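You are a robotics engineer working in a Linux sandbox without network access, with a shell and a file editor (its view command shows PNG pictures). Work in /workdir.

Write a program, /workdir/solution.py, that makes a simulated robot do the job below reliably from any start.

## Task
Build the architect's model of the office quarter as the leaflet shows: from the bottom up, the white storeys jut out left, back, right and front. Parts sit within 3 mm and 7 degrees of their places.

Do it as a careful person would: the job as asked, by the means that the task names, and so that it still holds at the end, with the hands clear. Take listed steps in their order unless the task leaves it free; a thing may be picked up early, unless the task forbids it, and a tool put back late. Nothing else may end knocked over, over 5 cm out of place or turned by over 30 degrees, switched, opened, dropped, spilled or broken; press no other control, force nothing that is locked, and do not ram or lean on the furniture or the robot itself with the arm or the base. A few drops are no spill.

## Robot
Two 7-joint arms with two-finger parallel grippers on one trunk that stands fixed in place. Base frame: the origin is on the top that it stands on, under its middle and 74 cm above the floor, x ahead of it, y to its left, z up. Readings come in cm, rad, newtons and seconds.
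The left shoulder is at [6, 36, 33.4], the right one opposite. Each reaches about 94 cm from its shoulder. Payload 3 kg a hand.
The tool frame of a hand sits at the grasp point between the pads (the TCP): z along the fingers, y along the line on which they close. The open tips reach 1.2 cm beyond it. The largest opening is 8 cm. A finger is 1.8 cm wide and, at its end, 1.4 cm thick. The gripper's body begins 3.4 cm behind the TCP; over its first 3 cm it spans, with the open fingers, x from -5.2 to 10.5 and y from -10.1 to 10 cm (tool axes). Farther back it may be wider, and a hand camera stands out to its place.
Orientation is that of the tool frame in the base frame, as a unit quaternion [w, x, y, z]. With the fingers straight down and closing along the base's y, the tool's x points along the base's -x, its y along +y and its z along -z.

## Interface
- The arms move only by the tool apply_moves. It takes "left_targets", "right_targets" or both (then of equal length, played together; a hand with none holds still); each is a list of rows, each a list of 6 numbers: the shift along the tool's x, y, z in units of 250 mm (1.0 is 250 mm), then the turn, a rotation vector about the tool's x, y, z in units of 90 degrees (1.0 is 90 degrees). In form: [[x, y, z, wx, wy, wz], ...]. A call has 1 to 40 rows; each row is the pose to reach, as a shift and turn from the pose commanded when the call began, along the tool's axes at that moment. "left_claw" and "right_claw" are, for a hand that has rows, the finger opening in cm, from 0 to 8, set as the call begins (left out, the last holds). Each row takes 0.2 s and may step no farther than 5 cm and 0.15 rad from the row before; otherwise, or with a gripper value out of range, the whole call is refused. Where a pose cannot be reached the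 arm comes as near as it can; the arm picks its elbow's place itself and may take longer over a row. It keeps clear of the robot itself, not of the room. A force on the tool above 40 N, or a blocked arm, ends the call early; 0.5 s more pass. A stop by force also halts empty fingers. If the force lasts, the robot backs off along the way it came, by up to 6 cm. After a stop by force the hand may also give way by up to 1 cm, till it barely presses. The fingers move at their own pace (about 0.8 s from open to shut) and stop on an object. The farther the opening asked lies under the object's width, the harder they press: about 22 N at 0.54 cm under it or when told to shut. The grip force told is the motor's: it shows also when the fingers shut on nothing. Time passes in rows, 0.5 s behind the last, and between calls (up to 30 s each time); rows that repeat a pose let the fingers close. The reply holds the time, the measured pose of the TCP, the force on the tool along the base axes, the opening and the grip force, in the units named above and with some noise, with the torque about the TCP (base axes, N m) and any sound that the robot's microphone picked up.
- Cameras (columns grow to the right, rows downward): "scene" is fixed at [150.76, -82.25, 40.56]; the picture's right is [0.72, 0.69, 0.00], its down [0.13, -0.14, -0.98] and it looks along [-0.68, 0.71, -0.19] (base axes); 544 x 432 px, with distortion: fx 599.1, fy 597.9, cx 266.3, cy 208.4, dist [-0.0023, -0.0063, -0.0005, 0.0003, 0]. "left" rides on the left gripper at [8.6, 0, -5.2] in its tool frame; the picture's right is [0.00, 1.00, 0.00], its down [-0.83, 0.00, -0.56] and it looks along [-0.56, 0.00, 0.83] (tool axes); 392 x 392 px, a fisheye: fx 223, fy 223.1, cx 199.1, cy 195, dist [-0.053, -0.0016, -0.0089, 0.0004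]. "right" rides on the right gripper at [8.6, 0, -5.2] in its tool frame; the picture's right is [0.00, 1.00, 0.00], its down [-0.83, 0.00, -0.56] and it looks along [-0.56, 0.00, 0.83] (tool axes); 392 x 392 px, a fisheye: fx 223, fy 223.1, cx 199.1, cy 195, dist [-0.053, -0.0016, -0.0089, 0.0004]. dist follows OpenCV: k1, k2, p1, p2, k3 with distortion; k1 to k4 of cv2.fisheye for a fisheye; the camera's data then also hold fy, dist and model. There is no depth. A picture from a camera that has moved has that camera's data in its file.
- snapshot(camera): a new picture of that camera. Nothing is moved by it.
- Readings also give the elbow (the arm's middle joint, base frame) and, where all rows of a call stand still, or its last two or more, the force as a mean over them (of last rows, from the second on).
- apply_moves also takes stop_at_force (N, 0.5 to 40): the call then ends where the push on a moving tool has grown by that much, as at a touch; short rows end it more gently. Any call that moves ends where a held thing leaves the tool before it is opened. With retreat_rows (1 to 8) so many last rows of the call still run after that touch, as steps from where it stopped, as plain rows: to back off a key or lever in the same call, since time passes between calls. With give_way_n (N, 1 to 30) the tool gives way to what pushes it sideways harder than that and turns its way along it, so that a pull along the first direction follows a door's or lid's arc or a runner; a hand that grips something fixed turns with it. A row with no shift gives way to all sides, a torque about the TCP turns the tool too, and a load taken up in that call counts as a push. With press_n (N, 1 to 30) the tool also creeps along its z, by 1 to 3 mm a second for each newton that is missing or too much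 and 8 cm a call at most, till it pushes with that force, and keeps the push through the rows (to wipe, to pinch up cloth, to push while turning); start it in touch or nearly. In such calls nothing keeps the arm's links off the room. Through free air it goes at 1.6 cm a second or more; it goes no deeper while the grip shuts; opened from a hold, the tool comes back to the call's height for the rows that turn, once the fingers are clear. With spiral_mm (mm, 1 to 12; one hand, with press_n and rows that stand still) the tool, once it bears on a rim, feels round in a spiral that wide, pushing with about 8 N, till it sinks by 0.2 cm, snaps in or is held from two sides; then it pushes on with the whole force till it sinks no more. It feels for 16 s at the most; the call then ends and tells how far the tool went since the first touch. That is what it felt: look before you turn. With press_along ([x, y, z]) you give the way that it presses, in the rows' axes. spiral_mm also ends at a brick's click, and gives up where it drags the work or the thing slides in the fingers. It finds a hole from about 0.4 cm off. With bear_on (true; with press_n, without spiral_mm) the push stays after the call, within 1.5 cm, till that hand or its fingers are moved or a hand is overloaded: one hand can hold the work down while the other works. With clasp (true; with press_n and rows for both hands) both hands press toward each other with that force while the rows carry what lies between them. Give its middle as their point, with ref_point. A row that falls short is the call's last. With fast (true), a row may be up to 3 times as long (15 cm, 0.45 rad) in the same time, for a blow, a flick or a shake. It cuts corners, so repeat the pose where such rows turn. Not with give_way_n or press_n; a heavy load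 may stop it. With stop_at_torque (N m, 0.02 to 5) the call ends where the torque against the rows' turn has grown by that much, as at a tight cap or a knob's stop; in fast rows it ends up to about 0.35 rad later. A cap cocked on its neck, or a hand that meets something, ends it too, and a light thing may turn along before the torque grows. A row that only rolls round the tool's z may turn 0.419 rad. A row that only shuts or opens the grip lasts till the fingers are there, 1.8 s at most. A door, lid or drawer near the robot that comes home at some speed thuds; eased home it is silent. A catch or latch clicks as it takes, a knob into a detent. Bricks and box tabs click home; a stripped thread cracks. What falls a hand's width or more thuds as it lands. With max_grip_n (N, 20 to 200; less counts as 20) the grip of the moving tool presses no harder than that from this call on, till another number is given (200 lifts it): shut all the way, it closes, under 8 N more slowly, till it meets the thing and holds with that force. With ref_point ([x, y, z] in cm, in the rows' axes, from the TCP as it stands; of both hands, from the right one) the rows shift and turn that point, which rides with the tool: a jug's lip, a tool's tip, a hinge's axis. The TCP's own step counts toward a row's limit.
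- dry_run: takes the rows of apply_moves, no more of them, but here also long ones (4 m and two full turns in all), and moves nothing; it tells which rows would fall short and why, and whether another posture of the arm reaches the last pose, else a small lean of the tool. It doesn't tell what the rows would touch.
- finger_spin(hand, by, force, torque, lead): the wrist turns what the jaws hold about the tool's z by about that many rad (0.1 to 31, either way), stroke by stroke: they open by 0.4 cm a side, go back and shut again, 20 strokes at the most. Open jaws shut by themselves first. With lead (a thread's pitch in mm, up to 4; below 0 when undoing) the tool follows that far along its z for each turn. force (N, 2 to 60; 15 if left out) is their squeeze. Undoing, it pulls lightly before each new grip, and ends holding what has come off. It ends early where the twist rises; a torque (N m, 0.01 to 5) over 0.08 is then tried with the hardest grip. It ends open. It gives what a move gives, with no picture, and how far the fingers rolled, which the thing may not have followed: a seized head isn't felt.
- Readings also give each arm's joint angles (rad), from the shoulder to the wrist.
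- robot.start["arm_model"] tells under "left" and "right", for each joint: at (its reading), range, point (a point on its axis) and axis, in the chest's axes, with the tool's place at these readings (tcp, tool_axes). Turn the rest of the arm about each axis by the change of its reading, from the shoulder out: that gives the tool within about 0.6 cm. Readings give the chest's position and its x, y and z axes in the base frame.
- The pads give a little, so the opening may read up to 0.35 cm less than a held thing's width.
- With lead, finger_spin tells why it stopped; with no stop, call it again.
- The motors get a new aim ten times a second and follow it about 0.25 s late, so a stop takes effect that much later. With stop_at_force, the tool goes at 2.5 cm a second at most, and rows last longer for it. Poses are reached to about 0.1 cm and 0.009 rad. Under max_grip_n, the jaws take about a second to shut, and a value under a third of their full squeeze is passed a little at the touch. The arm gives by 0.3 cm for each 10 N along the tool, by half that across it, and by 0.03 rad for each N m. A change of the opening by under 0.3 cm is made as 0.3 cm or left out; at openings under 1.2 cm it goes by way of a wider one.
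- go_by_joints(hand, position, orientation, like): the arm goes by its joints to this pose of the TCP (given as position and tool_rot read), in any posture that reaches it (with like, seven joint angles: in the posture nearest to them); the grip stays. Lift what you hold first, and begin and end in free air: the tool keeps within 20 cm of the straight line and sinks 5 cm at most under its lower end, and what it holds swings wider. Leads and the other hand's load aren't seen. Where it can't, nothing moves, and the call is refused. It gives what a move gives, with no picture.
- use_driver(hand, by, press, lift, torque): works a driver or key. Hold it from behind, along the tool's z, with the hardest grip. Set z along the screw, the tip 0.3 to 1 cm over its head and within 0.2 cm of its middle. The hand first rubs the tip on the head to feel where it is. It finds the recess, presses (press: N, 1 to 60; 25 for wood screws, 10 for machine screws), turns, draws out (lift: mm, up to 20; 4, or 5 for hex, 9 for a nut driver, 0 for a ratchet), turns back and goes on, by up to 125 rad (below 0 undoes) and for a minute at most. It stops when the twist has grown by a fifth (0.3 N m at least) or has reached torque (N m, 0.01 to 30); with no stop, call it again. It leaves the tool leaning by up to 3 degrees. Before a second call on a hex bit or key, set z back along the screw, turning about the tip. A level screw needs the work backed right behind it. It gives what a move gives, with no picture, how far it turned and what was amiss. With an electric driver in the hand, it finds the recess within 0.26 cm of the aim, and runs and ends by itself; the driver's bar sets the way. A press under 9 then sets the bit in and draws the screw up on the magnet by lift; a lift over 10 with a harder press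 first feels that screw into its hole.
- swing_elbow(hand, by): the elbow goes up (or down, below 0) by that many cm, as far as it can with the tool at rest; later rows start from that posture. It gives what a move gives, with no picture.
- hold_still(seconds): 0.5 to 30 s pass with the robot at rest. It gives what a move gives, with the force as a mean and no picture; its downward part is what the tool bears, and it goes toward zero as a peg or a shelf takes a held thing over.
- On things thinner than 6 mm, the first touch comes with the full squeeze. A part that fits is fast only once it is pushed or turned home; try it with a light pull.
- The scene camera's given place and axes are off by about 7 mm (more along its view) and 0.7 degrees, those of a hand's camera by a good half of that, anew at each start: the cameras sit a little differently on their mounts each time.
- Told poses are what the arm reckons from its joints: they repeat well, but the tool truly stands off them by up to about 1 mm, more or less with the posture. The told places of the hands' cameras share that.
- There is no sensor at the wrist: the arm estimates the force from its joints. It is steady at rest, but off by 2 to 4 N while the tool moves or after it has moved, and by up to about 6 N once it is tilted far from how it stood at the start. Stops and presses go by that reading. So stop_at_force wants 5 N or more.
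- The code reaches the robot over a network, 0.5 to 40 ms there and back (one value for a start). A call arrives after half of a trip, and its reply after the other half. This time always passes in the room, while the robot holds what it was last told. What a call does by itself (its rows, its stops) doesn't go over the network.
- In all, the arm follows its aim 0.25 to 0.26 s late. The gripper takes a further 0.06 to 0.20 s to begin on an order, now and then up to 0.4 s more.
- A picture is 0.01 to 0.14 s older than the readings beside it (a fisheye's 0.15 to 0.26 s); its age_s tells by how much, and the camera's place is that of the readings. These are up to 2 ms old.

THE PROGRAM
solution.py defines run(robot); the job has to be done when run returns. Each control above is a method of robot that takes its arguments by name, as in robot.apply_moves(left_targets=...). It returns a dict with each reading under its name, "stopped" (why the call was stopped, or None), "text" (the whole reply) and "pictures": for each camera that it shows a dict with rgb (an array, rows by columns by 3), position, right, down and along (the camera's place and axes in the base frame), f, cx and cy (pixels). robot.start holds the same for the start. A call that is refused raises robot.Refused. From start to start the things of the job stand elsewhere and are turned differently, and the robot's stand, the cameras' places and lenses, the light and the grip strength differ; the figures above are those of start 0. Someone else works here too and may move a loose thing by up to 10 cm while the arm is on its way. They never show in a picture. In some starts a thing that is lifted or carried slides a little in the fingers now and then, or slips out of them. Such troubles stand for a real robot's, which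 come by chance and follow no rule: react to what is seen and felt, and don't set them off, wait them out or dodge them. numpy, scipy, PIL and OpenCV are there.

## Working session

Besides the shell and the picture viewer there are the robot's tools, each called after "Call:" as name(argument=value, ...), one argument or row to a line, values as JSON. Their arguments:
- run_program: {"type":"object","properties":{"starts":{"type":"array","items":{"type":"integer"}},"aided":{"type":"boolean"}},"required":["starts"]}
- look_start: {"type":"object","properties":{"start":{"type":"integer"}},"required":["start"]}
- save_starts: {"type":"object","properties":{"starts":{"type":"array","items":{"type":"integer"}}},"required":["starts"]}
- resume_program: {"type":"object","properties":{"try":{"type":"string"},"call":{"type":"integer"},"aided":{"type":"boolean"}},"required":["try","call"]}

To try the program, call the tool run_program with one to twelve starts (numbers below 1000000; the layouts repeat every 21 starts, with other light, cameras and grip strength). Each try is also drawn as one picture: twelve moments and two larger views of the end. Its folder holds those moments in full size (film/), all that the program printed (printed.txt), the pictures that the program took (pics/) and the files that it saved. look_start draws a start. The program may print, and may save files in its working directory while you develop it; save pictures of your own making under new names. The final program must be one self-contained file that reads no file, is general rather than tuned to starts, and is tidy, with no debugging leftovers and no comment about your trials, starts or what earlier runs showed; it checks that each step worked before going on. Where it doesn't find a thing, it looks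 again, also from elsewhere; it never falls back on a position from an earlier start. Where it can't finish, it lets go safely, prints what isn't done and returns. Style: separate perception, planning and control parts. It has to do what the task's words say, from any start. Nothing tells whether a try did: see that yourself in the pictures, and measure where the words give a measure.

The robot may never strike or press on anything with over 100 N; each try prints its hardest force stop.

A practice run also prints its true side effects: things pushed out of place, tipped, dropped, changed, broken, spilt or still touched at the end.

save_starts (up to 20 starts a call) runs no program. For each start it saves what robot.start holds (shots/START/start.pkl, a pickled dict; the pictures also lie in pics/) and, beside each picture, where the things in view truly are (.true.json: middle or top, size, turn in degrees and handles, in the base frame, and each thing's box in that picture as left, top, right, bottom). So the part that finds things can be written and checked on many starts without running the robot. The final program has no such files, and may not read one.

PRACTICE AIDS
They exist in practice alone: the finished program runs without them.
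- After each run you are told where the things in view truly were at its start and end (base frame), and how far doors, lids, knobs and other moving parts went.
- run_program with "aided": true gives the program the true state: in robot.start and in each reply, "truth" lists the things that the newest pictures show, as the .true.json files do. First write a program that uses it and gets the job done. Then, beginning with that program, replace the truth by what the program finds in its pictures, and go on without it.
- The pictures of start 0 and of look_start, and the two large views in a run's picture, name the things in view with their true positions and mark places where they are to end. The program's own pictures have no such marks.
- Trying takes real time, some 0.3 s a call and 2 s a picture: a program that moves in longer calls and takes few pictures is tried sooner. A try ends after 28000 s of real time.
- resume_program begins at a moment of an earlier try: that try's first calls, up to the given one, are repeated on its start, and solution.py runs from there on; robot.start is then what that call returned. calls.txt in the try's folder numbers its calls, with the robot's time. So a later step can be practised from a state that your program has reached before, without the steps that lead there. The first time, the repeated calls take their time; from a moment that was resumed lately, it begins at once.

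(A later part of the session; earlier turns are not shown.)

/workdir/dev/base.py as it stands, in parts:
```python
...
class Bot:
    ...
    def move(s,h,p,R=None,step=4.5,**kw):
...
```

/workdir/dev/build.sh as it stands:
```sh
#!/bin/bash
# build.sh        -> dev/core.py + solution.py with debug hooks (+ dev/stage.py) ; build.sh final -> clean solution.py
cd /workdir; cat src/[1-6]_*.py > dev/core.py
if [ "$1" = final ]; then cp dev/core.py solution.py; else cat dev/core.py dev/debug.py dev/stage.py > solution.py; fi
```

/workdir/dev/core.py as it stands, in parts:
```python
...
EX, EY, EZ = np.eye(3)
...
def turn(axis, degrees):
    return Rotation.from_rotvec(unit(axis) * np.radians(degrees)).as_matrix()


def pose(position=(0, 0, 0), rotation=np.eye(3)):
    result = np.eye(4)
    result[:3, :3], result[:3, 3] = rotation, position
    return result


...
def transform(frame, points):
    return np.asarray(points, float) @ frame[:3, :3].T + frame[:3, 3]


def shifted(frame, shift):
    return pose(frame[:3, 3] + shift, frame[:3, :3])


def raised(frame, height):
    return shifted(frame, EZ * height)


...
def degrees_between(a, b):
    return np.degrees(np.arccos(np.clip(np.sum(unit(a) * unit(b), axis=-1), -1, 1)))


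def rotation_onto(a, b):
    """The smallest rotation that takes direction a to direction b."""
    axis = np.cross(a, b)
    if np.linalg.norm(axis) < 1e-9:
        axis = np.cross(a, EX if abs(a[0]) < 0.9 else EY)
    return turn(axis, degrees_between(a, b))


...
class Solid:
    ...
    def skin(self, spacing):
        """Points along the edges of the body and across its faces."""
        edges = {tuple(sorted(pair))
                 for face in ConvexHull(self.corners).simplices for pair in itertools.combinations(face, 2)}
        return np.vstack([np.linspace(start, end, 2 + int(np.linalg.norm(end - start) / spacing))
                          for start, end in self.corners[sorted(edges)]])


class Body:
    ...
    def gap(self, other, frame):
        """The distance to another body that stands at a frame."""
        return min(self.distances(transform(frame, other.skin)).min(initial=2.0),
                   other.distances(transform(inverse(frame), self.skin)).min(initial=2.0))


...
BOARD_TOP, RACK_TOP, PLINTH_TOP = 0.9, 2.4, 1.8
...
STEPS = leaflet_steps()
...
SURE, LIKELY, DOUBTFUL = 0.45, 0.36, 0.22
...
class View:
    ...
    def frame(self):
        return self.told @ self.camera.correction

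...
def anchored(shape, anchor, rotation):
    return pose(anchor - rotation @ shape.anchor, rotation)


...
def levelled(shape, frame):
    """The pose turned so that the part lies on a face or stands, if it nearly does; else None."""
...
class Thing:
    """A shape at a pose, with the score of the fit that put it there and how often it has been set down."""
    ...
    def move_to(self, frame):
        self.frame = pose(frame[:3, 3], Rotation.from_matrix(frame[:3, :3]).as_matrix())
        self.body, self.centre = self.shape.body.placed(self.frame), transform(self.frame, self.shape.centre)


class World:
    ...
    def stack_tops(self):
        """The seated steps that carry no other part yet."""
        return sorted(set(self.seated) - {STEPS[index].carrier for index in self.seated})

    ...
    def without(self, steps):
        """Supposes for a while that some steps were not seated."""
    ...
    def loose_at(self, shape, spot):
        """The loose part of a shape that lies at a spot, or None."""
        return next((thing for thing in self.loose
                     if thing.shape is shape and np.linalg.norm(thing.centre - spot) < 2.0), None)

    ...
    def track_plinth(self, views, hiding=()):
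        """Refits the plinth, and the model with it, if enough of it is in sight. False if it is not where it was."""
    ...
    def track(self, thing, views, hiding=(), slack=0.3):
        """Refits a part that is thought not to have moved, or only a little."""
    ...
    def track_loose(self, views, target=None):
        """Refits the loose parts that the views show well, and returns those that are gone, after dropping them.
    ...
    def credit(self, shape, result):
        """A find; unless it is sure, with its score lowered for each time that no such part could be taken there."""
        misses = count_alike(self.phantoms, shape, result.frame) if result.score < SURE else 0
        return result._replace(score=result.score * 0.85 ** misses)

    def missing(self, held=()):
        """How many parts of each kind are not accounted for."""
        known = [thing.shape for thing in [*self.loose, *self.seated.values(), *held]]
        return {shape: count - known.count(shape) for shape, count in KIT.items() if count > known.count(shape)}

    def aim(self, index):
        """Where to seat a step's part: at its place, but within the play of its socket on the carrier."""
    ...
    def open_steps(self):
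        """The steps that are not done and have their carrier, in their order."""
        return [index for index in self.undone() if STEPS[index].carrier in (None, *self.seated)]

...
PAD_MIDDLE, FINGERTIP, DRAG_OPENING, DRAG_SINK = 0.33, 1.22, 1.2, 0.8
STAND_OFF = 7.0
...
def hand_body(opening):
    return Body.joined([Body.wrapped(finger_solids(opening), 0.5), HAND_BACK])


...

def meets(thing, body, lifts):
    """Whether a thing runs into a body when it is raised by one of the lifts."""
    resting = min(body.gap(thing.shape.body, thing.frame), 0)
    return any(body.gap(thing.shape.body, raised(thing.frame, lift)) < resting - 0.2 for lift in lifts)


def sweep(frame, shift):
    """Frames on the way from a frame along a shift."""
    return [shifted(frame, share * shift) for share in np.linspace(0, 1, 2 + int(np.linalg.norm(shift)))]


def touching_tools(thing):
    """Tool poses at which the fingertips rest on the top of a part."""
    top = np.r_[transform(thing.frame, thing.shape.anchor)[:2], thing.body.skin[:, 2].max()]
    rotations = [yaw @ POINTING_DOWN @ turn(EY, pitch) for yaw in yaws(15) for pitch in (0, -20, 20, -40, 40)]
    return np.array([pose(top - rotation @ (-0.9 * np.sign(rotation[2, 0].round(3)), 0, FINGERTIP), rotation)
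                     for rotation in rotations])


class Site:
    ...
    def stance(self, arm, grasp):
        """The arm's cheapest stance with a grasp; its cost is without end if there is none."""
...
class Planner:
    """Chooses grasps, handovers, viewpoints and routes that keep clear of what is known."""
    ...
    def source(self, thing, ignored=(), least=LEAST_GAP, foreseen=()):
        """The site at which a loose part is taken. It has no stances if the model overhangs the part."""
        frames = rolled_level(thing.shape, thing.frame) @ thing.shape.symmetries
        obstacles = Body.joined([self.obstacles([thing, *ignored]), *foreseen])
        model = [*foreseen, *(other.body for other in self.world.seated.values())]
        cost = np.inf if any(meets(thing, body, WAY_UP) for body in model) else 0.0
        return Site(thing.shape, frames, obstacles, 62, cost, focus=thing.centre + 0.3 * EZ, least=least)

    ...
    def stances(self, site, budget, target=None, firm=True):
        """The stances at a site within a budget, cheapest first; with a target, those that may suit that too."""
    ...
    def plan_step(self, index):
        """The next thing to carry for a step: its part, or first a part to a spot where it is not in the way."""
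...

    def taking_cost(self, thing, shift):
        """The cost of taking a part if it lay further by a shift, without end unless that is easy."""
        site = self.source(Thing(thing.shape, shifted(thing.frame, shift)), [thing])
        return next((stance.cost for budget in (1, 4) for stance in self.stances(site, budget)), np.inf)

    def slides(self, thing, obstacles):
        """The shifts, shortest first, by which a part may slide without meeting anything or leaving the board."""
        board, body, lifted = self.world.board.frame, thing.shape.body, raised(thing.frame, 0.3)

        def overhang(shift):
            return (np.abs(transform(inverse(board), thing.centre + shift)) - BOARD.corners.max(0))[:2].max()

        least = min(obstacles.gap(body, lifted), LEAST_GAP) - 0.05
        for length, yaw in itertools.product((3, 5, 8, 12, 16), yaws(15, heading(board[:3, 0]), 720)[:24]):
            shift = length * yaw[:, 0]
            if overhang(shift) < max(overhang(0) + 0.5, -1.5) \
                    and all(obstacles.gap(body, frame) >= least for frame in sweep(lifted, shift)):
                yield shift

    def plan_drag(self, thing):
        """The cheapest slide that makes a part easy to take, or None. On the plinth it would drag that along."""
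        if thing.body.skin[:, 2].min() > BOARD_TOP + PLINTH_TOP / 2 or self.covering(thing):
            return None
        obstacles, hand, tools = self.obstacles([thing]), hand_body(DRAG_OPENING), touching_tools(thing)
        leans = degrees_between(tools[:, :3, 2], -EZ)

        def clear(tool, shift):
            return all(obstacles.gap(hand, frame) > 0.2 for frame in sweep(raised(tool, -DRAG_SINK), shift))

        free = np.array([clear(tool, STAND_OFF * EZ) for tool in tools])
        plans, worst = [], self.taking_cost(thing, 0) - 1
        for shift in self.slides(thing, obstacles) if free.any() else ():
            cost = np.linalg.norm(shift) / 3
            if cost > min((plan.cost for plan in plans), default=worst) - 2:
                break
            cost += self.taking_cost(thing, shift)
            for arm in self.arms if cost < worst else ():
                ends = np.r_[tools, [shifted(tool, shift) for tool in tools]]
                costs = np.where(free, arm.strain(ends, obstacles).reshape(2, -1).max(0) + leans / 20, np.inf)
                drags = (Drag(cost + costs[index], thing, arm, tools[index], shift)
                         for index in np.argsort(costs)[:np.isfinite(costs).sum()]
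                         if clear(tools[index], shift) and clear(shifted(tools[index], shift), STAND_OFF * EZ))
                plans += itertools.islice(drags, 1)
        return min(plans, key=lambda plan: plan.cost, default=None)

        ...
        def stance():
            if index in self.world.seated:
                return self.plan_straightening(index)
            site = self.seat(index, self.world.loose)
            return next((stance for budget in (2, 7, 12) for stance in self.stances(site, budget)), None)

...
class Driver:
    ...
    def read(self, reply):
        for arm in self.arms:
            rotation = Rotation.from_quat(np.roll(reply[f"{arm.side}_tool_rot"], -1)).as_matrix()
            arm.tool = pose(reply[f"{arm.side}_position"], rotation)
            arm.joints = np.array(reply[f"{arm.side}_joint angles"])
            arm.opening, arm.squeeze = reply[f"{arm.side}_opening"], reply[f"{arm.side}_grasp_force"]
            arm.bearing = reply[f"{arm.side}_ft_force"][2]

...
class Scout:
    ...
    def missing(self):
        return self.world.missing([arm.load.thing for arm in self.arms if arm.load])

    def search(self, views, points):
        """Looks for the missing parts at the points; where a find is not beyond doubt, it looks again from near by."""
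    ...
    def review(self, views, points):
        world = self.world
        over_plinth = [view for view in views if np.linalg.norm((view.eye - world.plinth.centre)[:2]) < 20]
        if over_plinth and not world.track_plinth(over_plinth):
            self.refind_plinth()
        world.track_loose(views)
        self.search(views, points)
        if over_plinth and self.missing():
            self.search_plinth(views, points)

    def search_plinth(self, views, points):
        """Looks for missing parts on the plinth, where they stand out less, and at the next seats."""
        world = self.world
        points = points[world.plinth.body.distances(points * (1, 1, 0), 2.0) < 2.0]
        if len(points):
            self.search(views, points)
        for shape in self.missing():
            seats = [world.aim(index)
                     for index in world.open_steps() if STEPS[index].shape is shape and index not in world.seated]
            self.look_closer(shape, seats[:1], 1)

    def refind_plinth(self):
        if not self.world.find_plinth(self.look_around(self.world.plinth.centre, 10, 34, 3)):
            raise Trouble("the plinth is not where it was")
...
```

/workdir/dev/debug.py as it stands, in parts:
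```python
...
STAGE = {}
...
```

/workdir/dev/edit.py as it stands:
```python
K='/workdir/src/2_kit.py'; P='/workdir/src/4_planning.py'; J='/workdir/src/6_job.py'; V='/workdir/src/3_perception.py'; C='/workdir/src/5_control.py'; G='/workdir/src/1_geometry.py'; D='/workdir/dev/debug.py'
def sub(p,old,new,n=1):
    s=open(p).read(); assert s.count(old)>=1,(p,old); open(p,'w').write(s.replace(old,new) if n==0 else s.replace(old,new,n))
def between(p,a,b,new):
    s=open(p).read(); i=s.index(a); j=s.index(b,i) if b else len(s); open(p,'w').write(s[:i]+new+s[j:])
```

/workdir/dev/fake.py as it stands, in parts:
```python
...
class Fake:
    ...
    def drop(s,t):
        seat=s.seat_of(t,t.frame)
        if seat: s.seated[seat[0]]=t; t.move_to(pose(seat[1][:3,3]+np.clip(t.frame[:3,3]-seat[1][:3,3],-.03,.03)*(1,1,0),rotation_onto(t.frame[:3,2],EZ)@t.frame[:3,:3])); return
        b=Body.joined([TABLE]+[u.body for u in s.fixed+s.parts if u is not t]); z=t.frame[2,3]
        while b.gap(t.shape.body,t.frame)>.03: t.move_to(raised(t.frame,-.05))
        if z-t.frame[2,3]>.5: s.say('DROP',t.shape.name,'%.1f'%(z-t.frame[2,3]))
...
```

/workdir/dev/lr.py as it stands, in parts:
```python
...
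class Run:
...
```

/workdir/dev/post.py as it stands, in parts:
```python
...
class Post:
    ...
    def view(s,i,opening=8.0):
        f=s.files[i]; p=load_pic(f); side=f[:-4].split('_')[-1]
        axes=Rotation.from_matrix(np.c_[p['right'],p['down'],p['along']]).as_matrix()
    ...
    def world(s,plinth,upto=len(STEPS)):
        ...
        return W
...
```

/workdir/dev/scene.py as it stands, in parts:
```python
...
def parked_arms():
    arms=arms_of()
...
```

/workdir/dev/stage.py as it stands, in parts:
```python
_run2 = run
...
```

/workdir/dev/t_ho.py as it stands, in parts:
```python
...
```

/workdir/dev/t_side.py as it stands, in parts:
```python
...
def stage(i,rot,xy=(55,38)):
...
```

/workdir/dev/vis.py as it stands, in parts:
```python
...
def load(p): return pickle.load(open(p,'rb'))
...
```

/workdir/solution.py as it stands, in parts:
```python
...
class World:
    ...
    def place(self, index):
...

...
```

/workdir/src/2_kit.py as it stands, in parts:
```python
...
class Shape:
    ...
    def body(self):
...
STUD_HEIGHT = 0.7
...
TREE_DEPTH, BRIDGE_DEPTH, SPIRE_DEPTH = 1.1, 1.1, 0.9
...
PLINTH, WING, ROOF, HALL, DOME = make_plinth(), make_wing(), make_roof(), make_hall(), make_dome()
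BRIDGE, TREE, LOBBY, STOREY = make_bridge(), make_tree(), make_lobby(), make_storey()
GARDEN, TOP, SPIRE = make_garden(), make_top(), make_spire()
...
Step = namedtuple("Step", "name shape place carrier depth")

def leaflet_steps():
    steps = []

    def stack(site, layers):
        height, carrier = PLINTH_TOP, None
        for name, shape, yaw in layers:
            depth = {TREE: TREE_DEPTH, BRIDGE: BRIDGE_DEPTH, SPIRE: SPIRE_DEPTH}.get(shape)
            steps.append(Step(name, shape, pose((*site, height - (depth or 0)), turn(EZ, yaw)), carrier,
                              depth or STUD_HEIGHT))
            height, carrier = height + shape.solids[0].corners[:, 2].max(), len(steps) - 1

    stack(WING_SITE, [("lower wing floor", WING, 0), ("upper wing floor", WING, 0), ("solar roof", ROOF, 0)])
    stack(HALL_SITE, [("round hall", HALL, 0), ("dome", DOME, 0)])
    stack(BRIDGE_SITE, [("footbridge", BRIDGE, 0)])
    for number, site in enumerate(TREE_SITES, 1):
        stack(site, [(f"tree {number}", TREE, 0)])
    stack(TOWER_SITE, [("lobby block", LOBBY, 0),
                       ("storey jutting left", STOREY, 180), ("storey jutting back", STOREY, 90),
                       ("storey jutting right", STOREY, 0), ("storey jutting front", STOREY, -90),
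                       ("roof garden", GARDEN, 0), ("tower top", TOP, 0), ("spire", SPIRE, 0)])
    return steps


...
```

View /tmp/a.png

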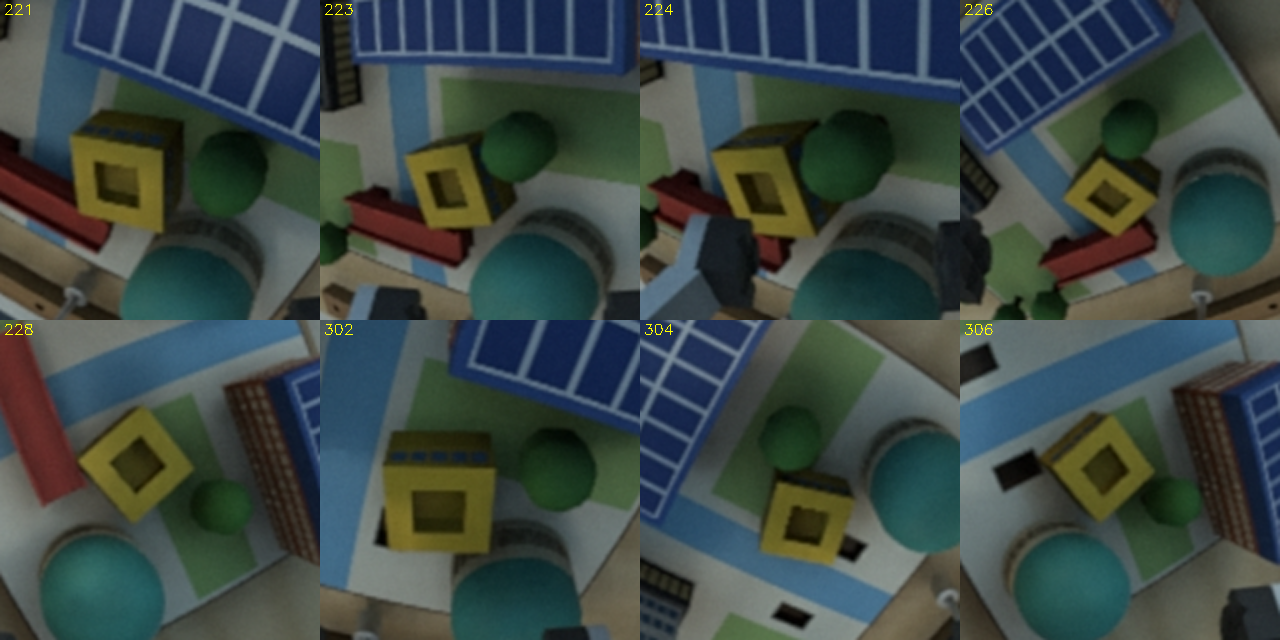

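```bash
cd /workdir/dev; cat > t_seat.py <<'EOF'
from scene import *
from collections import defaultdict
res=defaultdict(list)
for name in sys.argv[1:]:
    r=Run(name); groups=[]; 
    for n,p in enumerate(r.P):
        if 'look_around' in p['caller']:
            key=tuple(p['caller'])
            if groups and groups[-1][0]==key and groups[-1][1][-1]==n-1 and len(groups[-1][1])<(4 if p['caller'][-3] in('look_again','check_model') else 3): groups[-1][1].append(n)
            else: groups.append((key,[n]))
    for key,ns in groups:
        if len(ns)<3 or r.P[ns[0]]['world']['leaflet'] is None: continue
        W=r.world(min(ns[-1]+1,len(r.P)-1)); views=[r.view(n) for n in ns]
        if not any(np.linalg.norm((v.eye-W.plinth.centre)[:2])<20 for v in views): continue
        W.track_plinth(views)
        for i in W.open_steps():
            t=Thing(STEPS[i].shape,W.aim(i))
            if W.loose_at(t.shape,t.centre): continue
            x=W.track(t,views); res['empty',t.shape.name].append((round(x.score,2),name[-4:],ns[0],i,key[-3]))
        for i in W.stack_tops():
            t=Thing(STEPS[i].shape,W.aim(i))
            with W.without([i]): x=W.track(t,views)
            res['full',t.shape.name].append((round(x.score,2),name[-4:],ns[0],i,key[-3]))
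for k in sorted(res):
    v=sorted(res[k],reverse=k[0]=='empty'); s=np.array([a[0] for a in v])
    print(k,len(v),'pct',np.percentile(s,[5,25,50,75,95]).round(2),v[:3] if k[0]=='empty' else '')
print(sorted(a for a in res['empty','tree'] if a[0]>.2))
EOF
(python3 t_seat.py 024_start1030 024_start1032 024_start1034 > /tmp/s1.txt &  python3 t_seat.py 024_start1031 024_start1029 024_start1033 > /tmp/s2.txt; wait); cat /tmp/s1.txt /tmp/s2.txt | sed 's/np.float64//g' | cut -c1-900
```

```text
('empty', 'dome') 3 pct [0.01 0.01 0.01 0.01 0.01] [((0.01), '1032', 83, 4, 'look_closer'), ((0.01), '1032', 79, 4, 'look_again'), ((0.01), '1030', 117, 4, 'look_again')]
('empty', 'footbridge') 35 pct [0.   0.   0.   0.   0.01] [((0.01), '1034', 77, 5, 'look_again'), ((0.01), '1034', 59, 5, 'look_again'), ((0.01), '1034', 28, 5, 'look_closer')]
('empty', 'lobby block') 46 pct [0.01 0.02 0.03 0.05 0.07] [((0.09), '1032', 79, 10, 'look_again'), ((0.08), '1032', 37, 10, 'look_closer'), ((0.07), '1034', 59, 10, 'look_again')]
('empty', 'roof garden') 3 pct [0.   0.   0.01 0.01 0.01] [((0.01), '1032', 194, 15, 'look_again'), ((0.01), '1030', 244, 15, 'look_again'), ((0.0), '1032', 198, 15, 'look_closer')]
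('empty', 'round hall') 30 pct [0.11 0.16 0.18 0.2  0.22] [((0.3), '1032', 28, 3, 'look_closer'), ((0.22), '1032', 34, 3, 'look_closer'), ((0.22), '1030', 302, 3, 'inspect')]
('empty', 'solar roof') 73 pct [0.   0.01 0.01 0.01 0.02] [((0.02), '1030', 535, 2, 'inspect'), ((0.02), '1030', 329, 2, 'inspect'), ((0.02), '1030', 326, 2, 'inspect')]
('empty', 'storey') 26 pct [0.06 0.08 0.1  0.12 0.13] [((0.17), '1030', 315, 13, 'look_again'), ((0.13), '1030', 326, 13, 'inspect'), ((0.13), '1030', 298, 13, 'check_model')]
('empty', 'tower top') 7 pct [0.   0.   0.01 0.01 0.02] [((0.03), '1030', 274, 16, 'look_closer'), ((0.01), '1030', 270, 16, 'look_again'), ((0.01), '1030', 267, 16, 'inspect')]
('empty', 'tree') 213 pct [0.   0.01 0.01 0.45 0.55] [((0.59), '1030', 315, 6, 'look_again'), ((0.57), '1030', 586, 6, 'look_closer'), ((0.57), '1030', 438, 6, 'look_again')]
('empty', 'wing floor') 18 pct [0.03 0.04 0.05 0.06 0.09] [((0.12), '1032', 48, 1, 'look_again'), ((0.09), '1032', 57, 1, 'look_again'), ((0.08), '1034', 42, 1, 'look_again')]
('full', 'dome') 92 pct [0.54 0.65 0.68 0.7  0.73] 
('full', 'footbridge') 90 pct [0.32 0.39 0.43 0.45 0.47] 
('full', 'lobby block') 2 pct [0.37 0.39 0.42 0.44 0.46] 
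('full', 'roof garden') 7 pct [0.16 0.56 0.59 0.62 0.66] 
('full', 'round hall') 3 pct [0.4  0.45 0.51 0.54 0.56] 
('full', 'solar roof') 34 pct [0.1  0.46 0.47 0.54 0.57] 
('full', 'spire') 42 pct [0.   0.   0.   0.34 0.48] 
('full', 'storey') 28 pct [0.14 0.48 0.5  0.53 0.57] 
('full', 'tree') 287 pct [0.   0.44 0.5  0.55 0.6 ] 
('full', 'wing floor') 78 pct [0.35 0.41 0.48 0.51 0.54] 
[((0.32), '1030', 511, 6, 'look_closer'), ((0.33), '1030', 302, 6, 'inspect'), ((0.35), '1030', 329, 6, 'inspect'), ((0.37), '1030', 326, 6, 'inspect'), ((0.38), '1030', 267, 6, 'inspect'), ((0.4), '1030', 277, 6, 'look_closer'), ((0.41), '1030', 425, 6, 'inspect'), ((0.43), '1030', 432, 6, 'look_closer'), ((0.45), '1030', 442, 6, 'look_closer'), ((0.45), '1030', 476, 6, 'look_closer'), ((0.45), '1030', 522, 6, 'look_closer'), ((0.45), '1030', 535, 6, 'inspect'), ((0.45), '1030', 553, 6, 'look_closer'), ((0.45), '1030', 589, 6, 'look_closer'), ((0.46), '1030', 274, 6, 'look_closer'), ((0.46), '1030', 435, 6, 'look_closer'), ((0.46), '1030', 607, 6, 'look_closer'), ((0.47), '1030', 556, 6, 'look_closer'), ((0.47), '1030', 559, 6, 'look_closer'), ((0.47), '1030', 610, 6, 'look_closer'), ((0.47), '1030', 613, 6, 'look_closer'), ((0.47), '1030', 623, 6, 'inspect'), ((0.48), '1030', 347, 6, '
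('empty', 'dome') 9 pct [0.01 0.01 0.01 0.01 0.01] [((0.01), '1031', 269, 4, 'look_closer'), ((0.01), '1031', 266, 4, 'look_closer'), ((0.01), '1031', 263, 4, 'look_closer')]
('empty', 'footbridge') 75 pct [0. 0. 0. 0. 0.] [((0.01), '1031', 65, 5, 'look_closer'), ((0.01), '1031', 51, 5, 'look_closer'), ((0.01), '1031', 47, 5, 'look_again')]
('empty', 'lobby block') 42 pct [0.01 0.01 0.04 0.05 0.06] [((0.06), '1033', 74, 10, 'look_closer'), ((0.06), '1033', 43, 10, 'look_closer'), ((0.06), '1029', 31, 10, 'look_closer')]
('empty', 'round hall') 23 pct [0.1  0.14 0.16 0.18 0.24] [((0.36), '1031', 25, 3, 'look_closer'), ((0.24), '1031', 31, 3, 'look_closer'), ((0.22), '1031', 51, 3, 'look_closer')]
('empty', 'solar roof') 9 pct [0.   0.   0.   0.01 0.02] [((0.02), '1031', 65, 2, 'look_closer'), ((0.01), '1029', 82, 2, 'check_model'), ((0.01), '1029', 73, 2, 'check_model')]
('empty', 'storey') 67 pct [0.08 0.09 0.11 0.12 0.14] [((0.14), '1031', 467, 13, 'inspect'), ((0.14), '1031', 426, 13, 'inspect'), ((0.14), '1031', 420, 13, 'inspect')]
('empty', 'tower top') 29 pct [0.   0.   0.01 0.01 0.02] [((0.03), '1031', 225, 16, 'look_again'), ((0.02), '1031', 266, 16, 'look_closer'), ((0.02), '1031', 232, 16, 'look_closer')]
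('empty', 'tree') 192 pct [0.   0.01 0.02 0.42 0.48] [((0.54), '1031', 658, 6, 'look_closer'), ((0.53), '1031', 461, 6, 'inspect'), ((0.52), '1031', 664, 6, 'look_closer')]
('empty', 'wing floor') 13 pct [0.03 0.04 0.05 0.06 0.11] [((0.12), '1029', 34, 0, 'look_closer'), ((0.1), '1031', 47, 1, 'look_again'), ((0.06), '1033', 43, 0, 'look_closer')]
('full', 'dome') 122 pct [0.58 0.63 0.66 0.69 0.74] 
('full', 'footbridge') 80 pct [0.33 0.37 0.41 0.43 0.46] 
('full', 'roof garden') 29 pct [0.48 0.56 0.57 0.6  0.64] 
('full', 'round hall') 10 pct [0.35 0.49 0.5  0.51 0.55] 
('full', 'solar roof') 134 pct [0.41 0.5  0.52 0.58 0.6 ] 
('full', 'spire') 17 pct [0.   0.   0.32 0.36 0.4 ] 
('full', 'storey') 68 pct [0.43 0.45 0.5  0.51 0.6 ] 
('full', 'tree') 431 pct [0.32 0.46 0.5  0.54 0.58] 
('full', 'wing floor') 11 pct [0.29 0.42 0.43 0.44 0.44] 
[((0.35), '1031', 557, 6, 'inspect'), ((0.36), '1031', 263, 6, 'look_closer'), ((0.36), '1031', 360, 6, 'look_closer'), ((0.36), '1031', 410, 6, 'look_closer'), ((0.37), '1031', 255, 6, 'look_closer'), ((0.37), '1031', 272, 6, 'look_closer'), ((0.37), '1031', 307, 6, 'look_closer'), ((0.37), '1031', 390, 6, 'look_closer'), ((0.37), '1031', 413, 6, 'look_closer'), ((0.37), '1031', 464, 6, 'inspect'), ((0.38), '1031', 235, 6, 'look_closer'), ((0.38), '1031', 246, 6, 'look_closer'), ((0.38), '1031', 310, 6, 'look_closer'), ((0.38), '1031', 337, 6, 'look_closer'), ((0.38), '1031', 404, 6, 'look_closer'), ((0.38), '1031', 407, 6, 'look_closer'), ((0.39), '1031', 331, 6, 'look_closer'), ((0.39), '1031', 381, 6, 'look_closer'), ((0.39), '1031', 454, 6, 'look_closer'), ((0.39), '1031', 510, 6, 'look_closer'), ((0.39), '1031', 661, 6, 'look_closer'), ((0.4), '1031', 229, 6, 'look_closer'), ((0.4)
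```

```bash
cd /workdir/dev; grep -o "((0\.[0-9]*), '[0-9]*', [0-9]*, [0-9]*," <(sed 's/np.float64//g' /tmp/s1.txt /tmp/s2.txt | grep "^\[") | awk '{print $2,$4}' | sort | uniq -c; cat > e2.py <<'EOF'
from edit import *
sub(J,'''        world.track_loose(views)
        self.search(views, points)
        if over_plinth and self.missing():
            self.search_plinth(views, points)
''','''        world.track_loose(views)
        if over_plinth:
            self.search_holes(views)
        self.search(views, points)
        if over_plinth and self.missing():
            self.search_plinth(views, points)

    def search_holes(self, views):
        """Looks for missing parts in the holes of open steps. Other searches rule out what reaches into the model."""
        world = self.world
        for index in world.open_steps():
            thing = Thing(STEPS[index].shape, world.aim(index))
            is_vacant = index not in world.seated and not world.loose_at(thing.shape, thing.centre)
            if is_vacant and thing.shape in SINKING and thing.shape in self.missing():
                result = world.credit(thing.shape, world.track(thing, views))
                if result.score > DOUBTFUL:
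                    world.loose.append(Thing(thing.shape, result.frame, result.score))
''')
sub(K,'''def leaflet_steps():''','''# The parts that stand in holes, and how deep.
SINKING = {TREE: TREE_DEPTH, BRIDGE: BRIDGE_DEPTH, SPIRE: SPIRE_DEPTH}


def leaflet_steps():''')
sub(K,'''            depth = {TREE: TREE_DEPTH, BRIDGE: BRIDGE_DEPTH, SPIRE: SPIRE_DEPTH}.get(shape)
            steps.append(Step(name, shape, pose((*site, height - (depth or 0)), turn(EZ, yaw)), carrier,
                              depth or STUD_HEIGHT))
''','''            place = pose((*site, height - SINKING.get(shape, 0)), turn(EZ, yaw))
            steps.append(Step(name, shape, place, carrier, SINKING.get(shape, STUD_HEIGHT)))
''')
EOF
python3 e2.py; rm e2.py; bash build.sh final; sed -n '/^# A step/,/^STEPS/p;' ../src/2_kit.py | head -20; grep -n -B8 "^SINKING" ../src/2_kit.py;  grep -n "==== \|PLAN [a-mo-z]\|TROUBLE\|DRAG\|STAGED\|LOOKED\|pick \|^      solar\|HINDR" ../runs/024_start1030/log.txt | sed -n '/STAGED solar/,/step 3/p' | cut -c1-150 | head -40; grep -n "fell short" -B6 ../runs/024_start1032/log.txt | cut -c1-200
```

```text
     62 '1030', 6,
     89 '1031', 6,
# A step of the leaflet: the part's place in the plinth's frame (x to the right, y to the back),
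# the index of the step whose part carries it, and how far it sinks over a stud or into a hole.
Step = namedtuple("Step", "name shape place carrier depth")


# The parts that stand in holes, and how deep.
SINKING = {TREE: TREE_DEPTH, BRIDGE: BRIDGE_DEPTH, SPIRE: SPIRE_DEPTH}


def leaflet_steps():
    steps = []

    def stack(site, layers):
        height, carrier = PLINTH_TOP, None
        for name, shape, yaw in layers:
            place = pose((*site, height - SINKING.get(shape, 0)), turn(EZ, yaw))
            steps.append(Step(name, shape, place, carrier, SINKING.get(shape, STUD_HEIGHT)))
            height, carrier = height + shape.solids[0].corners[:, 2].max(), len(steps) - 1

    stack(WING_SITE, [("lower wing floor", WING, 0), ("upper wing floor", WING, 0), ("solar roof", ROOF, 0)])
375-BLOCKS = WING, ROOF, HALL, LOBBY, STOREY, GARDEN, TOP
376-
377-# A step of the leaflet: the part's place in the plinth's frame (x to the right, y to the back),
378-# the index of the step whose part carries it, and how far it sinks over a stud or into a hole.
379-Step = namedtuple("Step", "name shape place carrier depth")
380-
381-
382-# The parts that stand in holes, and how deep.
383:SINKING = {TREE: TREE_DEPTH, BRIDGE: BRIDGE_DEPTH, SPIRE: SPIRE_DEPTH}
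95:[294 c127 p43] STAGED solar roof [43.41 28.02  8.25]
96:[297 c130 p43] TROUBLE staged drop [43.41 28.02  8.25]
106:[321 c145 p50] LOOKED [43.41 28.02  8.25] 6s missing [] 
107:      solar roof 0.57 [44.39 26.68  3.57] lean 126.2 yaw 175.1  
109:[321 c145 p50] ==== check_model
115:[337 c157 p54] ==== step 2 solar roof
128:[371 c173 p61] LOOKED [44.34 26.08  3.13] 4s missing [] 
129:      solar roof 0.58 [44.44 26.68  3.58] lean 126.5 yaw 175.1 
131:[372 c173 p61] ==== step 2 solar roof
136:[383 c173 p61] DRAG solar roof [44.44 26.68  3.58] lean 126.5 yaw 175.1 2s None
137:[384 c173 p61] PLAN footbridge cost 3.4 seats False 1.3s
138:      pick left c1.9 tcp [41.01 31.69  3.72] lean 15 yaw 33 w2.0 o3.8 hold [-0.09  0.    2.82]
152:[409 c186 p64] ==== step 2 solar roof
157:[419 c186 p64] DRAG solar roof [44.36 26.7   3.58] lean 126.8 yaw 175.2 2s None
158:[420 c186 p64] PLAN tree cost 6.7 seats False 0.7s
159:      pick left c2.4 tcp [47.84 32.3   2.37] lean 1 yaw 34 w0.5 o2.3 hold [0.33 0.   0.95]
178:[449 c203 p68] ==== step 2 solar roof
183:[463 c203 p68] DRAG solar roof [44.36 26.7   3.58] lean 126.7 yaw 175.1 6s None
184:[464 c203 p68] HINDRANCES [] 1s
193:[490 c220 p75] LOOKED [44.31 26.1   3.13] 2s missing [] 
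194:      solar roof 0.43 [44.32 25.48  2.68] lean 53.5 yaw 175.1 
214:[517 c252 p90] ==== step 2 solar roof
219:[532 c252 p90] DRAG solar roof [44.31 25.49  2.71] lean 53.1 yaw 175.4 7s None
220:[533 c252 p90] HINDRANCES [] 1s
228:[564 c268 p97] LOOKED [44.35 26.09  3.16] 4s missing [] 
229:      solar roof 0.60 [44.41 26.69  3.58] lean 127.0 yaw 175.1 
249:[596 c300 p112] ==== step 2 solar roof
254:[605 c300 p112] HINDRANCES [] 1s
255:[605 c300 p112] ==== step 3 round hall
202-[509 c240 p79]   track tree score 0.50 (was 0.51) seen 36 moved [-0.04 -0.04  0.   -1.07  0.42  0.75] 
203-[509 c240 p79]   track spire score 0.65 (was 0.52) seen 44 moved [-0.02 -0.01 -0.   -0.25 -0.05 -0.  ] 
204-[509 c240 p79]   track tree score 0.54 (was 0.61) seen 47 moved [ 0.06  0.04  0.    0.03  0.13 -0.36] 
205-[511 c242 p79]   feel False left to go [-0.    0.08  0.02] F [-1.6 -1.  -1.2] 
206-[513 c243 p79]   closed True 4.88 32.8
207-[523 c245 p79] STAGED dome [56.75 36.8   6.  ]
208:[529 c248 p79] TROUBLE the left arm did not get through: the arm fell short [57.46 36.78  6.1 ]
--
698-      drop right c0.6 tcp [45.98  6.87 16.  ] lean 0 yaw 90 w5.0 o6.8 hold [ 0.   -0.    1.53]
699-[1312 c685 p194]   track tower top score 0.40 (was 0.41) seen 56 moved [-0.01  0.07 -0.    0.04 -0.04  0.13] 
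700-[1312 c685 p194]   track roof garden score 0.57 (was 0.53) seen 59 moved [ 0.01 -0.03 -0.   -0.06 -0.03  0.16] 
701-[1315 c687 p194]   feel False left to go [-0.05  0.05 -0.01] F [-1.5 -0.6  0.2] 
702-[1317 c688 p194]   closed True 4.95 34.4
703-[1328 c690 p194] STAGED roof garden [ 49.5  -11.24   6.  ]
704:[1331 c693 p194] TROUBLE the right arm did not get through: the arm fell short [ 54.21 -11.18   6.94]
```

```bash
cd /workdir/dev; python3 - <<'EOF'
import re
p='/workdir/src/2_kit.py'; s=open(p).read()
s=s.replace('''BLOCKS = WING, ROOF, HALL, LOBBY, STOREY, GARDEN, TOP

''','''BLOCKS = WING, ROOF, HALL, LOBBY, STOREY, GARDEN, TOP

# The parts that stand in holes, and how deep.
SINKING = {TREE: TREE_DEPTH, BRIDGE: BRIDGE_DEPTH, SPIRE: SPIRE_DEPTH}

''',1)
s=s.replace('''

# The parts that stand in holes, and how deep.
SINKING = {TREE: TREE_DEPTH, BRIDGE: BRIDGE_DEPTH, SPIRE: SPIRE_DEPTH}


def leaflet_steps''','''

def leaflet_steps''',1)
open(p,'w').write(s)
EOF
bash build.sh final; sed -n 372,390p ../src/2_kit.py; cat > t_x.py <<'EOF'
from scene import *
r=Run('024_start1030'); W=r.world(68); P=Planner(W,parked_arms()); t=next(x for x in W.loose if x.shape is ROOF)
print(t.centre, t.body.skin[:,2].min(), t.body.skin[:,2].max())
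obstacles, hand, tools = P.obstacles([t]), hand_body(DRAG_OPENING), touching_tools(t)
clear=lambda tool,shift: all(obstacles.gap(hand, frame) > 0.2 for frame in sweep(raised(tool, -DRAG_SINK), shift))
print('free',sum(clear(x,STAND_OFF*EZ) for x in tools),len(tools))
for s in list(P.slides(t,obstacles))[::3][:14]:
    site=P.source(Thing(t.shape,shifted(t.frame,s)),[t]); print(s.round(1),P.taking_cost(t,s),[round(x.cost,1) for x in P.stances(site,12,firm=False)[:2]])
EOF
python3 t_x.py
```

```text
PLINTH, WING, ROOF, HALL, DOME = make_plinth(), make_wing(), make_roof(), make_hall(), make_dome()
BRIDGE, TREE, LOBBY, STOREY = make_bridge(), make_tree(), make_lobby(), make_storey()
GARDEN, TOP, SPIRE = make_garden(), make_top(), make_spire()
BLOCKS = WING, ROOF, HALL, LOBBY, STOREY, GARDEN, TOP

# The parts that stand in holes, and how deep.
SINKING = {TREE: TREE_DEPTH, BRIDGE: BRIDGE_DEPTH, SPIRE: SPIRE_DEPTH}

# A step of the leaflet: the part's place in the plinth's frame (x to the right, y to the back),
# the index of the step whose part carries it, and how far it sinks over a stud or into a hole.
Step = namedtuple("Step", "name shape place carrier depth")


def leaflet_steps():
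    steps = []

    def stack(site, layers):
        height, carrier = PLINTH_TOP, None
        for name, shape, yaw in layers:Traceback (most recent call last):
  File "/workdir/dev/t_x.py", line 2, in <module>
    r=Run('024_start1030'); W=r.world(68); P=Planner(W,parked_arms()); t=next(x for x in W.loose if x.shape is ROOF)
                                                                         ~~~~^^^^^^^^^^^^^^^^^^^^^^^^^^^^^^^^^^^^^^^
StopIteration
```

```bash
cd /workdir/dev; sed -i 's/r.world(68)/r.world(67)/' t_x.py; python3 t_x.py
```

```text
[44.306 26.102  3.128] 0.8994950263987849 5.3561922412063545
free 20 120
[-0.  3.  0.] inf []
[-2.1  2.1  0. ] inf []
[3. 0. 0.] inf []
[2.1 2.1 0. ] inf []
[-0.  5.  0.] inf []
[-3.5  3.5  0. ] inf []
[5. 0. 0.] inf []
[3.5 3.5 0. ] inf []
[-0.  8.  0.] inf []
[8. 0. 0.] inf []
[5.7 5.7 0. ] inf []
[-0. 12.  0.] inf []
[11.6  3.1  0. ] inf []
[ 6.  10.4  0. ] inf []
```

```bash
cd /workdir/dev; cat > e2.py <<'EOF'
from edit import *
between(P,'''    def taking_cost(self, thing, shift):''','''    def slides(''','''    def taking_cost(self, thing, frame):
        """The cost of taking a part if it lay at a frame, without end unless that is easy."""
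        site = self.source(Thing(thing.shape, frame), [thing])
        return next((stance.cost for budget in (1, 4) for stance in self.stances(site, budget)), np.inf)

''')
sub(P,"self.taking_cost(thing, 0) - 1","self.taking_cost(thing, thing.frame) - 1")
sub(P,"cost += self.taking_cost(thing, shift)","cost += self.taking_cost(thing, shifted(unpropped(thing.shape, thing.frame), shift))")
sub(P,'''def meets(thing, body, lifts):''','''def unpropped(shape, frame):
    """A part's pose on the board once nothing props it up any more."""
    if shape.is_round or levelled(shape, frame) is not None:
        return frame
    rotation = rotation_onto(frame[:3, 2] * np.sign(frame[2, 2]), EZ) @ frame[:3, :3]
    flat = anchored(shape, transform(frame, shape.anchor), rotation)
    return raised(flat, BOARD_TOP - transform(flat, shape.skin)[:, 2].min())


def meets(thing, body, lifts):''')
EOF
python3 e2.py; rm e2.py; bash build.sh final; cat > t_x.py <<'EOF'
from scene import *
r=Run('024_start1030')
for n in (53,67,89):
    W=r.world(n); P=Planner(W,parked_arms()); t=next(x for x in W.loose if x.shape is ROOF); t0=time.time()
    d=P.plan_drag(t); print(d and (d.cost,d.shift,d.tool[:3,3],degrees_between(d.tool[:3,2],-EZ)),time.time()-t0)
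EOF
python3 t_x.py; (python3 t_ho.py 0 > /tmp/h0.txt & python3 t_ho.py 1 > /tmp/h1.txt; wait); cat /tmp/h0.txt /tmp/h1.txt
```

```text
None 2.205333709716797
(np.float64(5.508726879257114), array([2.5 , 4.33, 0.  ]), array([44.306, 26.102,  6.576]), np.float64(0.00011459665254114654)) 8.66917109489441
(np.float64(5.490770728379392), array([2.5 , 4.33, 0.  ]), array([44.371, 26.079,  6.573]), np.float64(0.00011459665254114654)) 7.923238515853882
found_008_start0.pkl m 8:10.4(1.6) m 9:9.8(1.6) 20s
found_008_start15.pkl 8:10.0(1.6) 9:12.6(1.5) 15s
found_008_start7.pkl 6:10.8(1.6) 7:10.9(1.6) m 8:10.9(1.8) m 9:10.0(1.6) 17:12.2(2.0) 25s
found_009_start0.pkl m 8:9.7(1.6) m 9:10.5(1.6) 16s
found_009_start10.pkl 7:10.2(1.6) 8:10.5(1.8) m 9:9.5(1.6) 19s
found_008_start10.pkl 7:10.2(1.6) 8:10.5(1.8) 9:13.8(1.1) 22s
found_008_start16.pkl 8:10.1(1.6) m 9:9.8(1.6) 20s
found_008_start8.pkl m 5:13.9(1.8) 7:9.8(1.6) 8:13.2(2.0) m 9:9.9(1.6) 24s
found_009_start1.pkl 7:10.6(1.8) 8:14.6(1.5) m 9:9.9(1.6) 15s
```

```bash
cd /workdir/dev; cat t_side.py | head -20; cat > t_x.py <<'EOF'
from t_side import *
for lean in (180,160,135,110,90):
    W,t,P=stage(4,turn(EZ,35)@turn(EX,lean),(55,38)); t0=time.time(); out=[]
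    for _ in range(3):
        p=P.plan_step(4)
        if p is None: out.append('NONE'); break
        if p.seats: out.append('%s %.1f'%('handover' if p.meeting else 'direct',p.cost)); break
        out.append('move(%.0f)'%degrees_between(p.drop.frame[:3,2],EZ)); t.move_to(p.drop.frame); t.moves+=1
    print(lean,out,'%.0fs'%(time.time()-t0),flush=True)
EOF
python3 t_x.py; sed -n '/^def make_dome/,/^def /p;/^def rest_rotations/,/^def /p' core.py
```

```text
from t_mc import *
def stage(i,rot,xy=(55,38)):
    W,o=base_world(i,'found_009_start0',skip=i); sh=STEPS[i].shape
    W.loose=[]; f=settle_on(W,sh,xy,rot); t=Thing(sh,f); W.loose=[t]
    return W,t,Planner(W,parked_arms())
if __name__=='__main__':
  for i,rot in ((0,turn(EX,90)),(11,turn(EX,90)),(15,turn(EX,90))):
    W,t,P=stage(i,rot); t0=time.time()
    src,tg=P.source(t),P.seat(i,[t])
    picks=P.stances(src,6); drops=P.stances(tg,6)
    print(STEPS[i].name,len(picks),len(drops),'widths',{s.grasp.width for s in picks},{s.grasp.width for s in drops})
    pairs=sorted(((p.cost+d.cost,p,d) for p in picks for d in drops if p.arm is not d.arm),key=lambda x:x[0])
    ok=[]
    for n,(c,p,d) in enumerate(pairs):
        if time.time()-t0>120 or len(ok)>3: break
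        pr=pairings(p.grasp,d.grasp)
        if pr:
            m=P.meeting(t,p,d); ok.append(n); print('  pair',n,'of',len(pairs),'cost %.1f'%c,'pairing %.1f'%pr[0][0],'meeting',m and round(m[0],1),'give',p.grasp.hold[:3,3],p.grasp.hold[:3,2],'take',d.grasp.hold[:3,3],d.grasp.hold[:3,2])
    print('  tried',n)
180 ['handover 14.6'] 1s
160 ['handover 12.5'] 2s
135 ['handover 11.3'] 2s
110 ['handover 13.0'] 2s
90 ['direct 9.8'] 2s
def make_dome():
    shape = Shape("dome", 0)
    shape.add_round([(2.5, 0), (2.5, 0.9), (2.45, 1.35), (2.28, 1.85), (1.94, 2.32), (1.44, 2.68), (0.78, 2.92),
                     (0.05, 3.0)], "teal")
    shape.add_socket(0.82, "teal")
    shape.grips = [Grip((0, 0, 0.75), None, 5.0, 0, (0, 0.4, 0.6))]
    return shape.finish()


def make_bridge():
def rest_rotations(shape):
    """Rotations in which a part may lie about: on any face or, if it is round, with its axis any way."""
    step = np.degrees(0.6 / shape.radius)
    if shape.is_round:
        step *= 1 if shape.is_peg else 2
        return np.vstack([yaws(step / max(np.sin(np.radians(lean)), 0.01)) @ turn(EX, lean)
                          for lean in np.arange(0, 181, 15 if shape.is_peg else 30)])
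    faces = [np.eye(3), turn(EX, 180), turn(EX, 90), turn(EY, 90), turn(EY, -90)][:4 if shape.symmetry < 4 else 3]
    return np.vstack([yaws(step, end=360 / (shape.symmetry if index < 2 else 1)) @ face
                      for index, face in enumerate(faces)])


def lookalikes(shape, frame):
```

```bash
cd /workdir; python3 - <<'EOF'
import json
k=[json.load(open(f'/workdir/runs/024_start{s}/pics/000_scene.json'))['position'] for s in (1030,1031)]
open('/workdir/dev/stage.py','w').write('''_run2 = run
def run(robot):
    p = np.array(robot.start['pictures']['scene']['position'])
    rng = np.random.default_rng(int(np.abs(p).sum() * 100))
    known = [np.abs(p - q).max() < 0.02 for q in %r]
    if known[0]:
        STAGE.update({2: ((15.2, 5.7), 90, (0, 0)), 9: ((2, -12), 90, (50, 0)), 14: ((-15.2, 4), 90, (0, 0)), 16: ((0.5, 0), None, (0, 0))})
    elif known[1]:
        STAGE.update({2: (None, None, (0, 80)), 10: (None, None, (-80, 0)), 1: (None, None, (0, -80)), 16: ((-0.6, 1.6), None, (0, 0))})
    else:
        for i in (rng.integers(6, 10), 17, rng.choice([0, 2, 4, 5, 12, 15])):
            STAGE[int(i)] = (tuple(float(x) for x in (STEPS[i].place[:2, 3] + rng.normal(0, 0.1 if STEPS[i].shape is TREE else 1.0, 2)).round(2)), None, (0, 0))
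    print('[stage]', STAGE)
    _run2(robot)
''' % k)
EOF
bash dev/build.sh; python3 -c "
import ast;ast.parse(open('/workdir/solution.py').read())"
```

```text
(no output)
```

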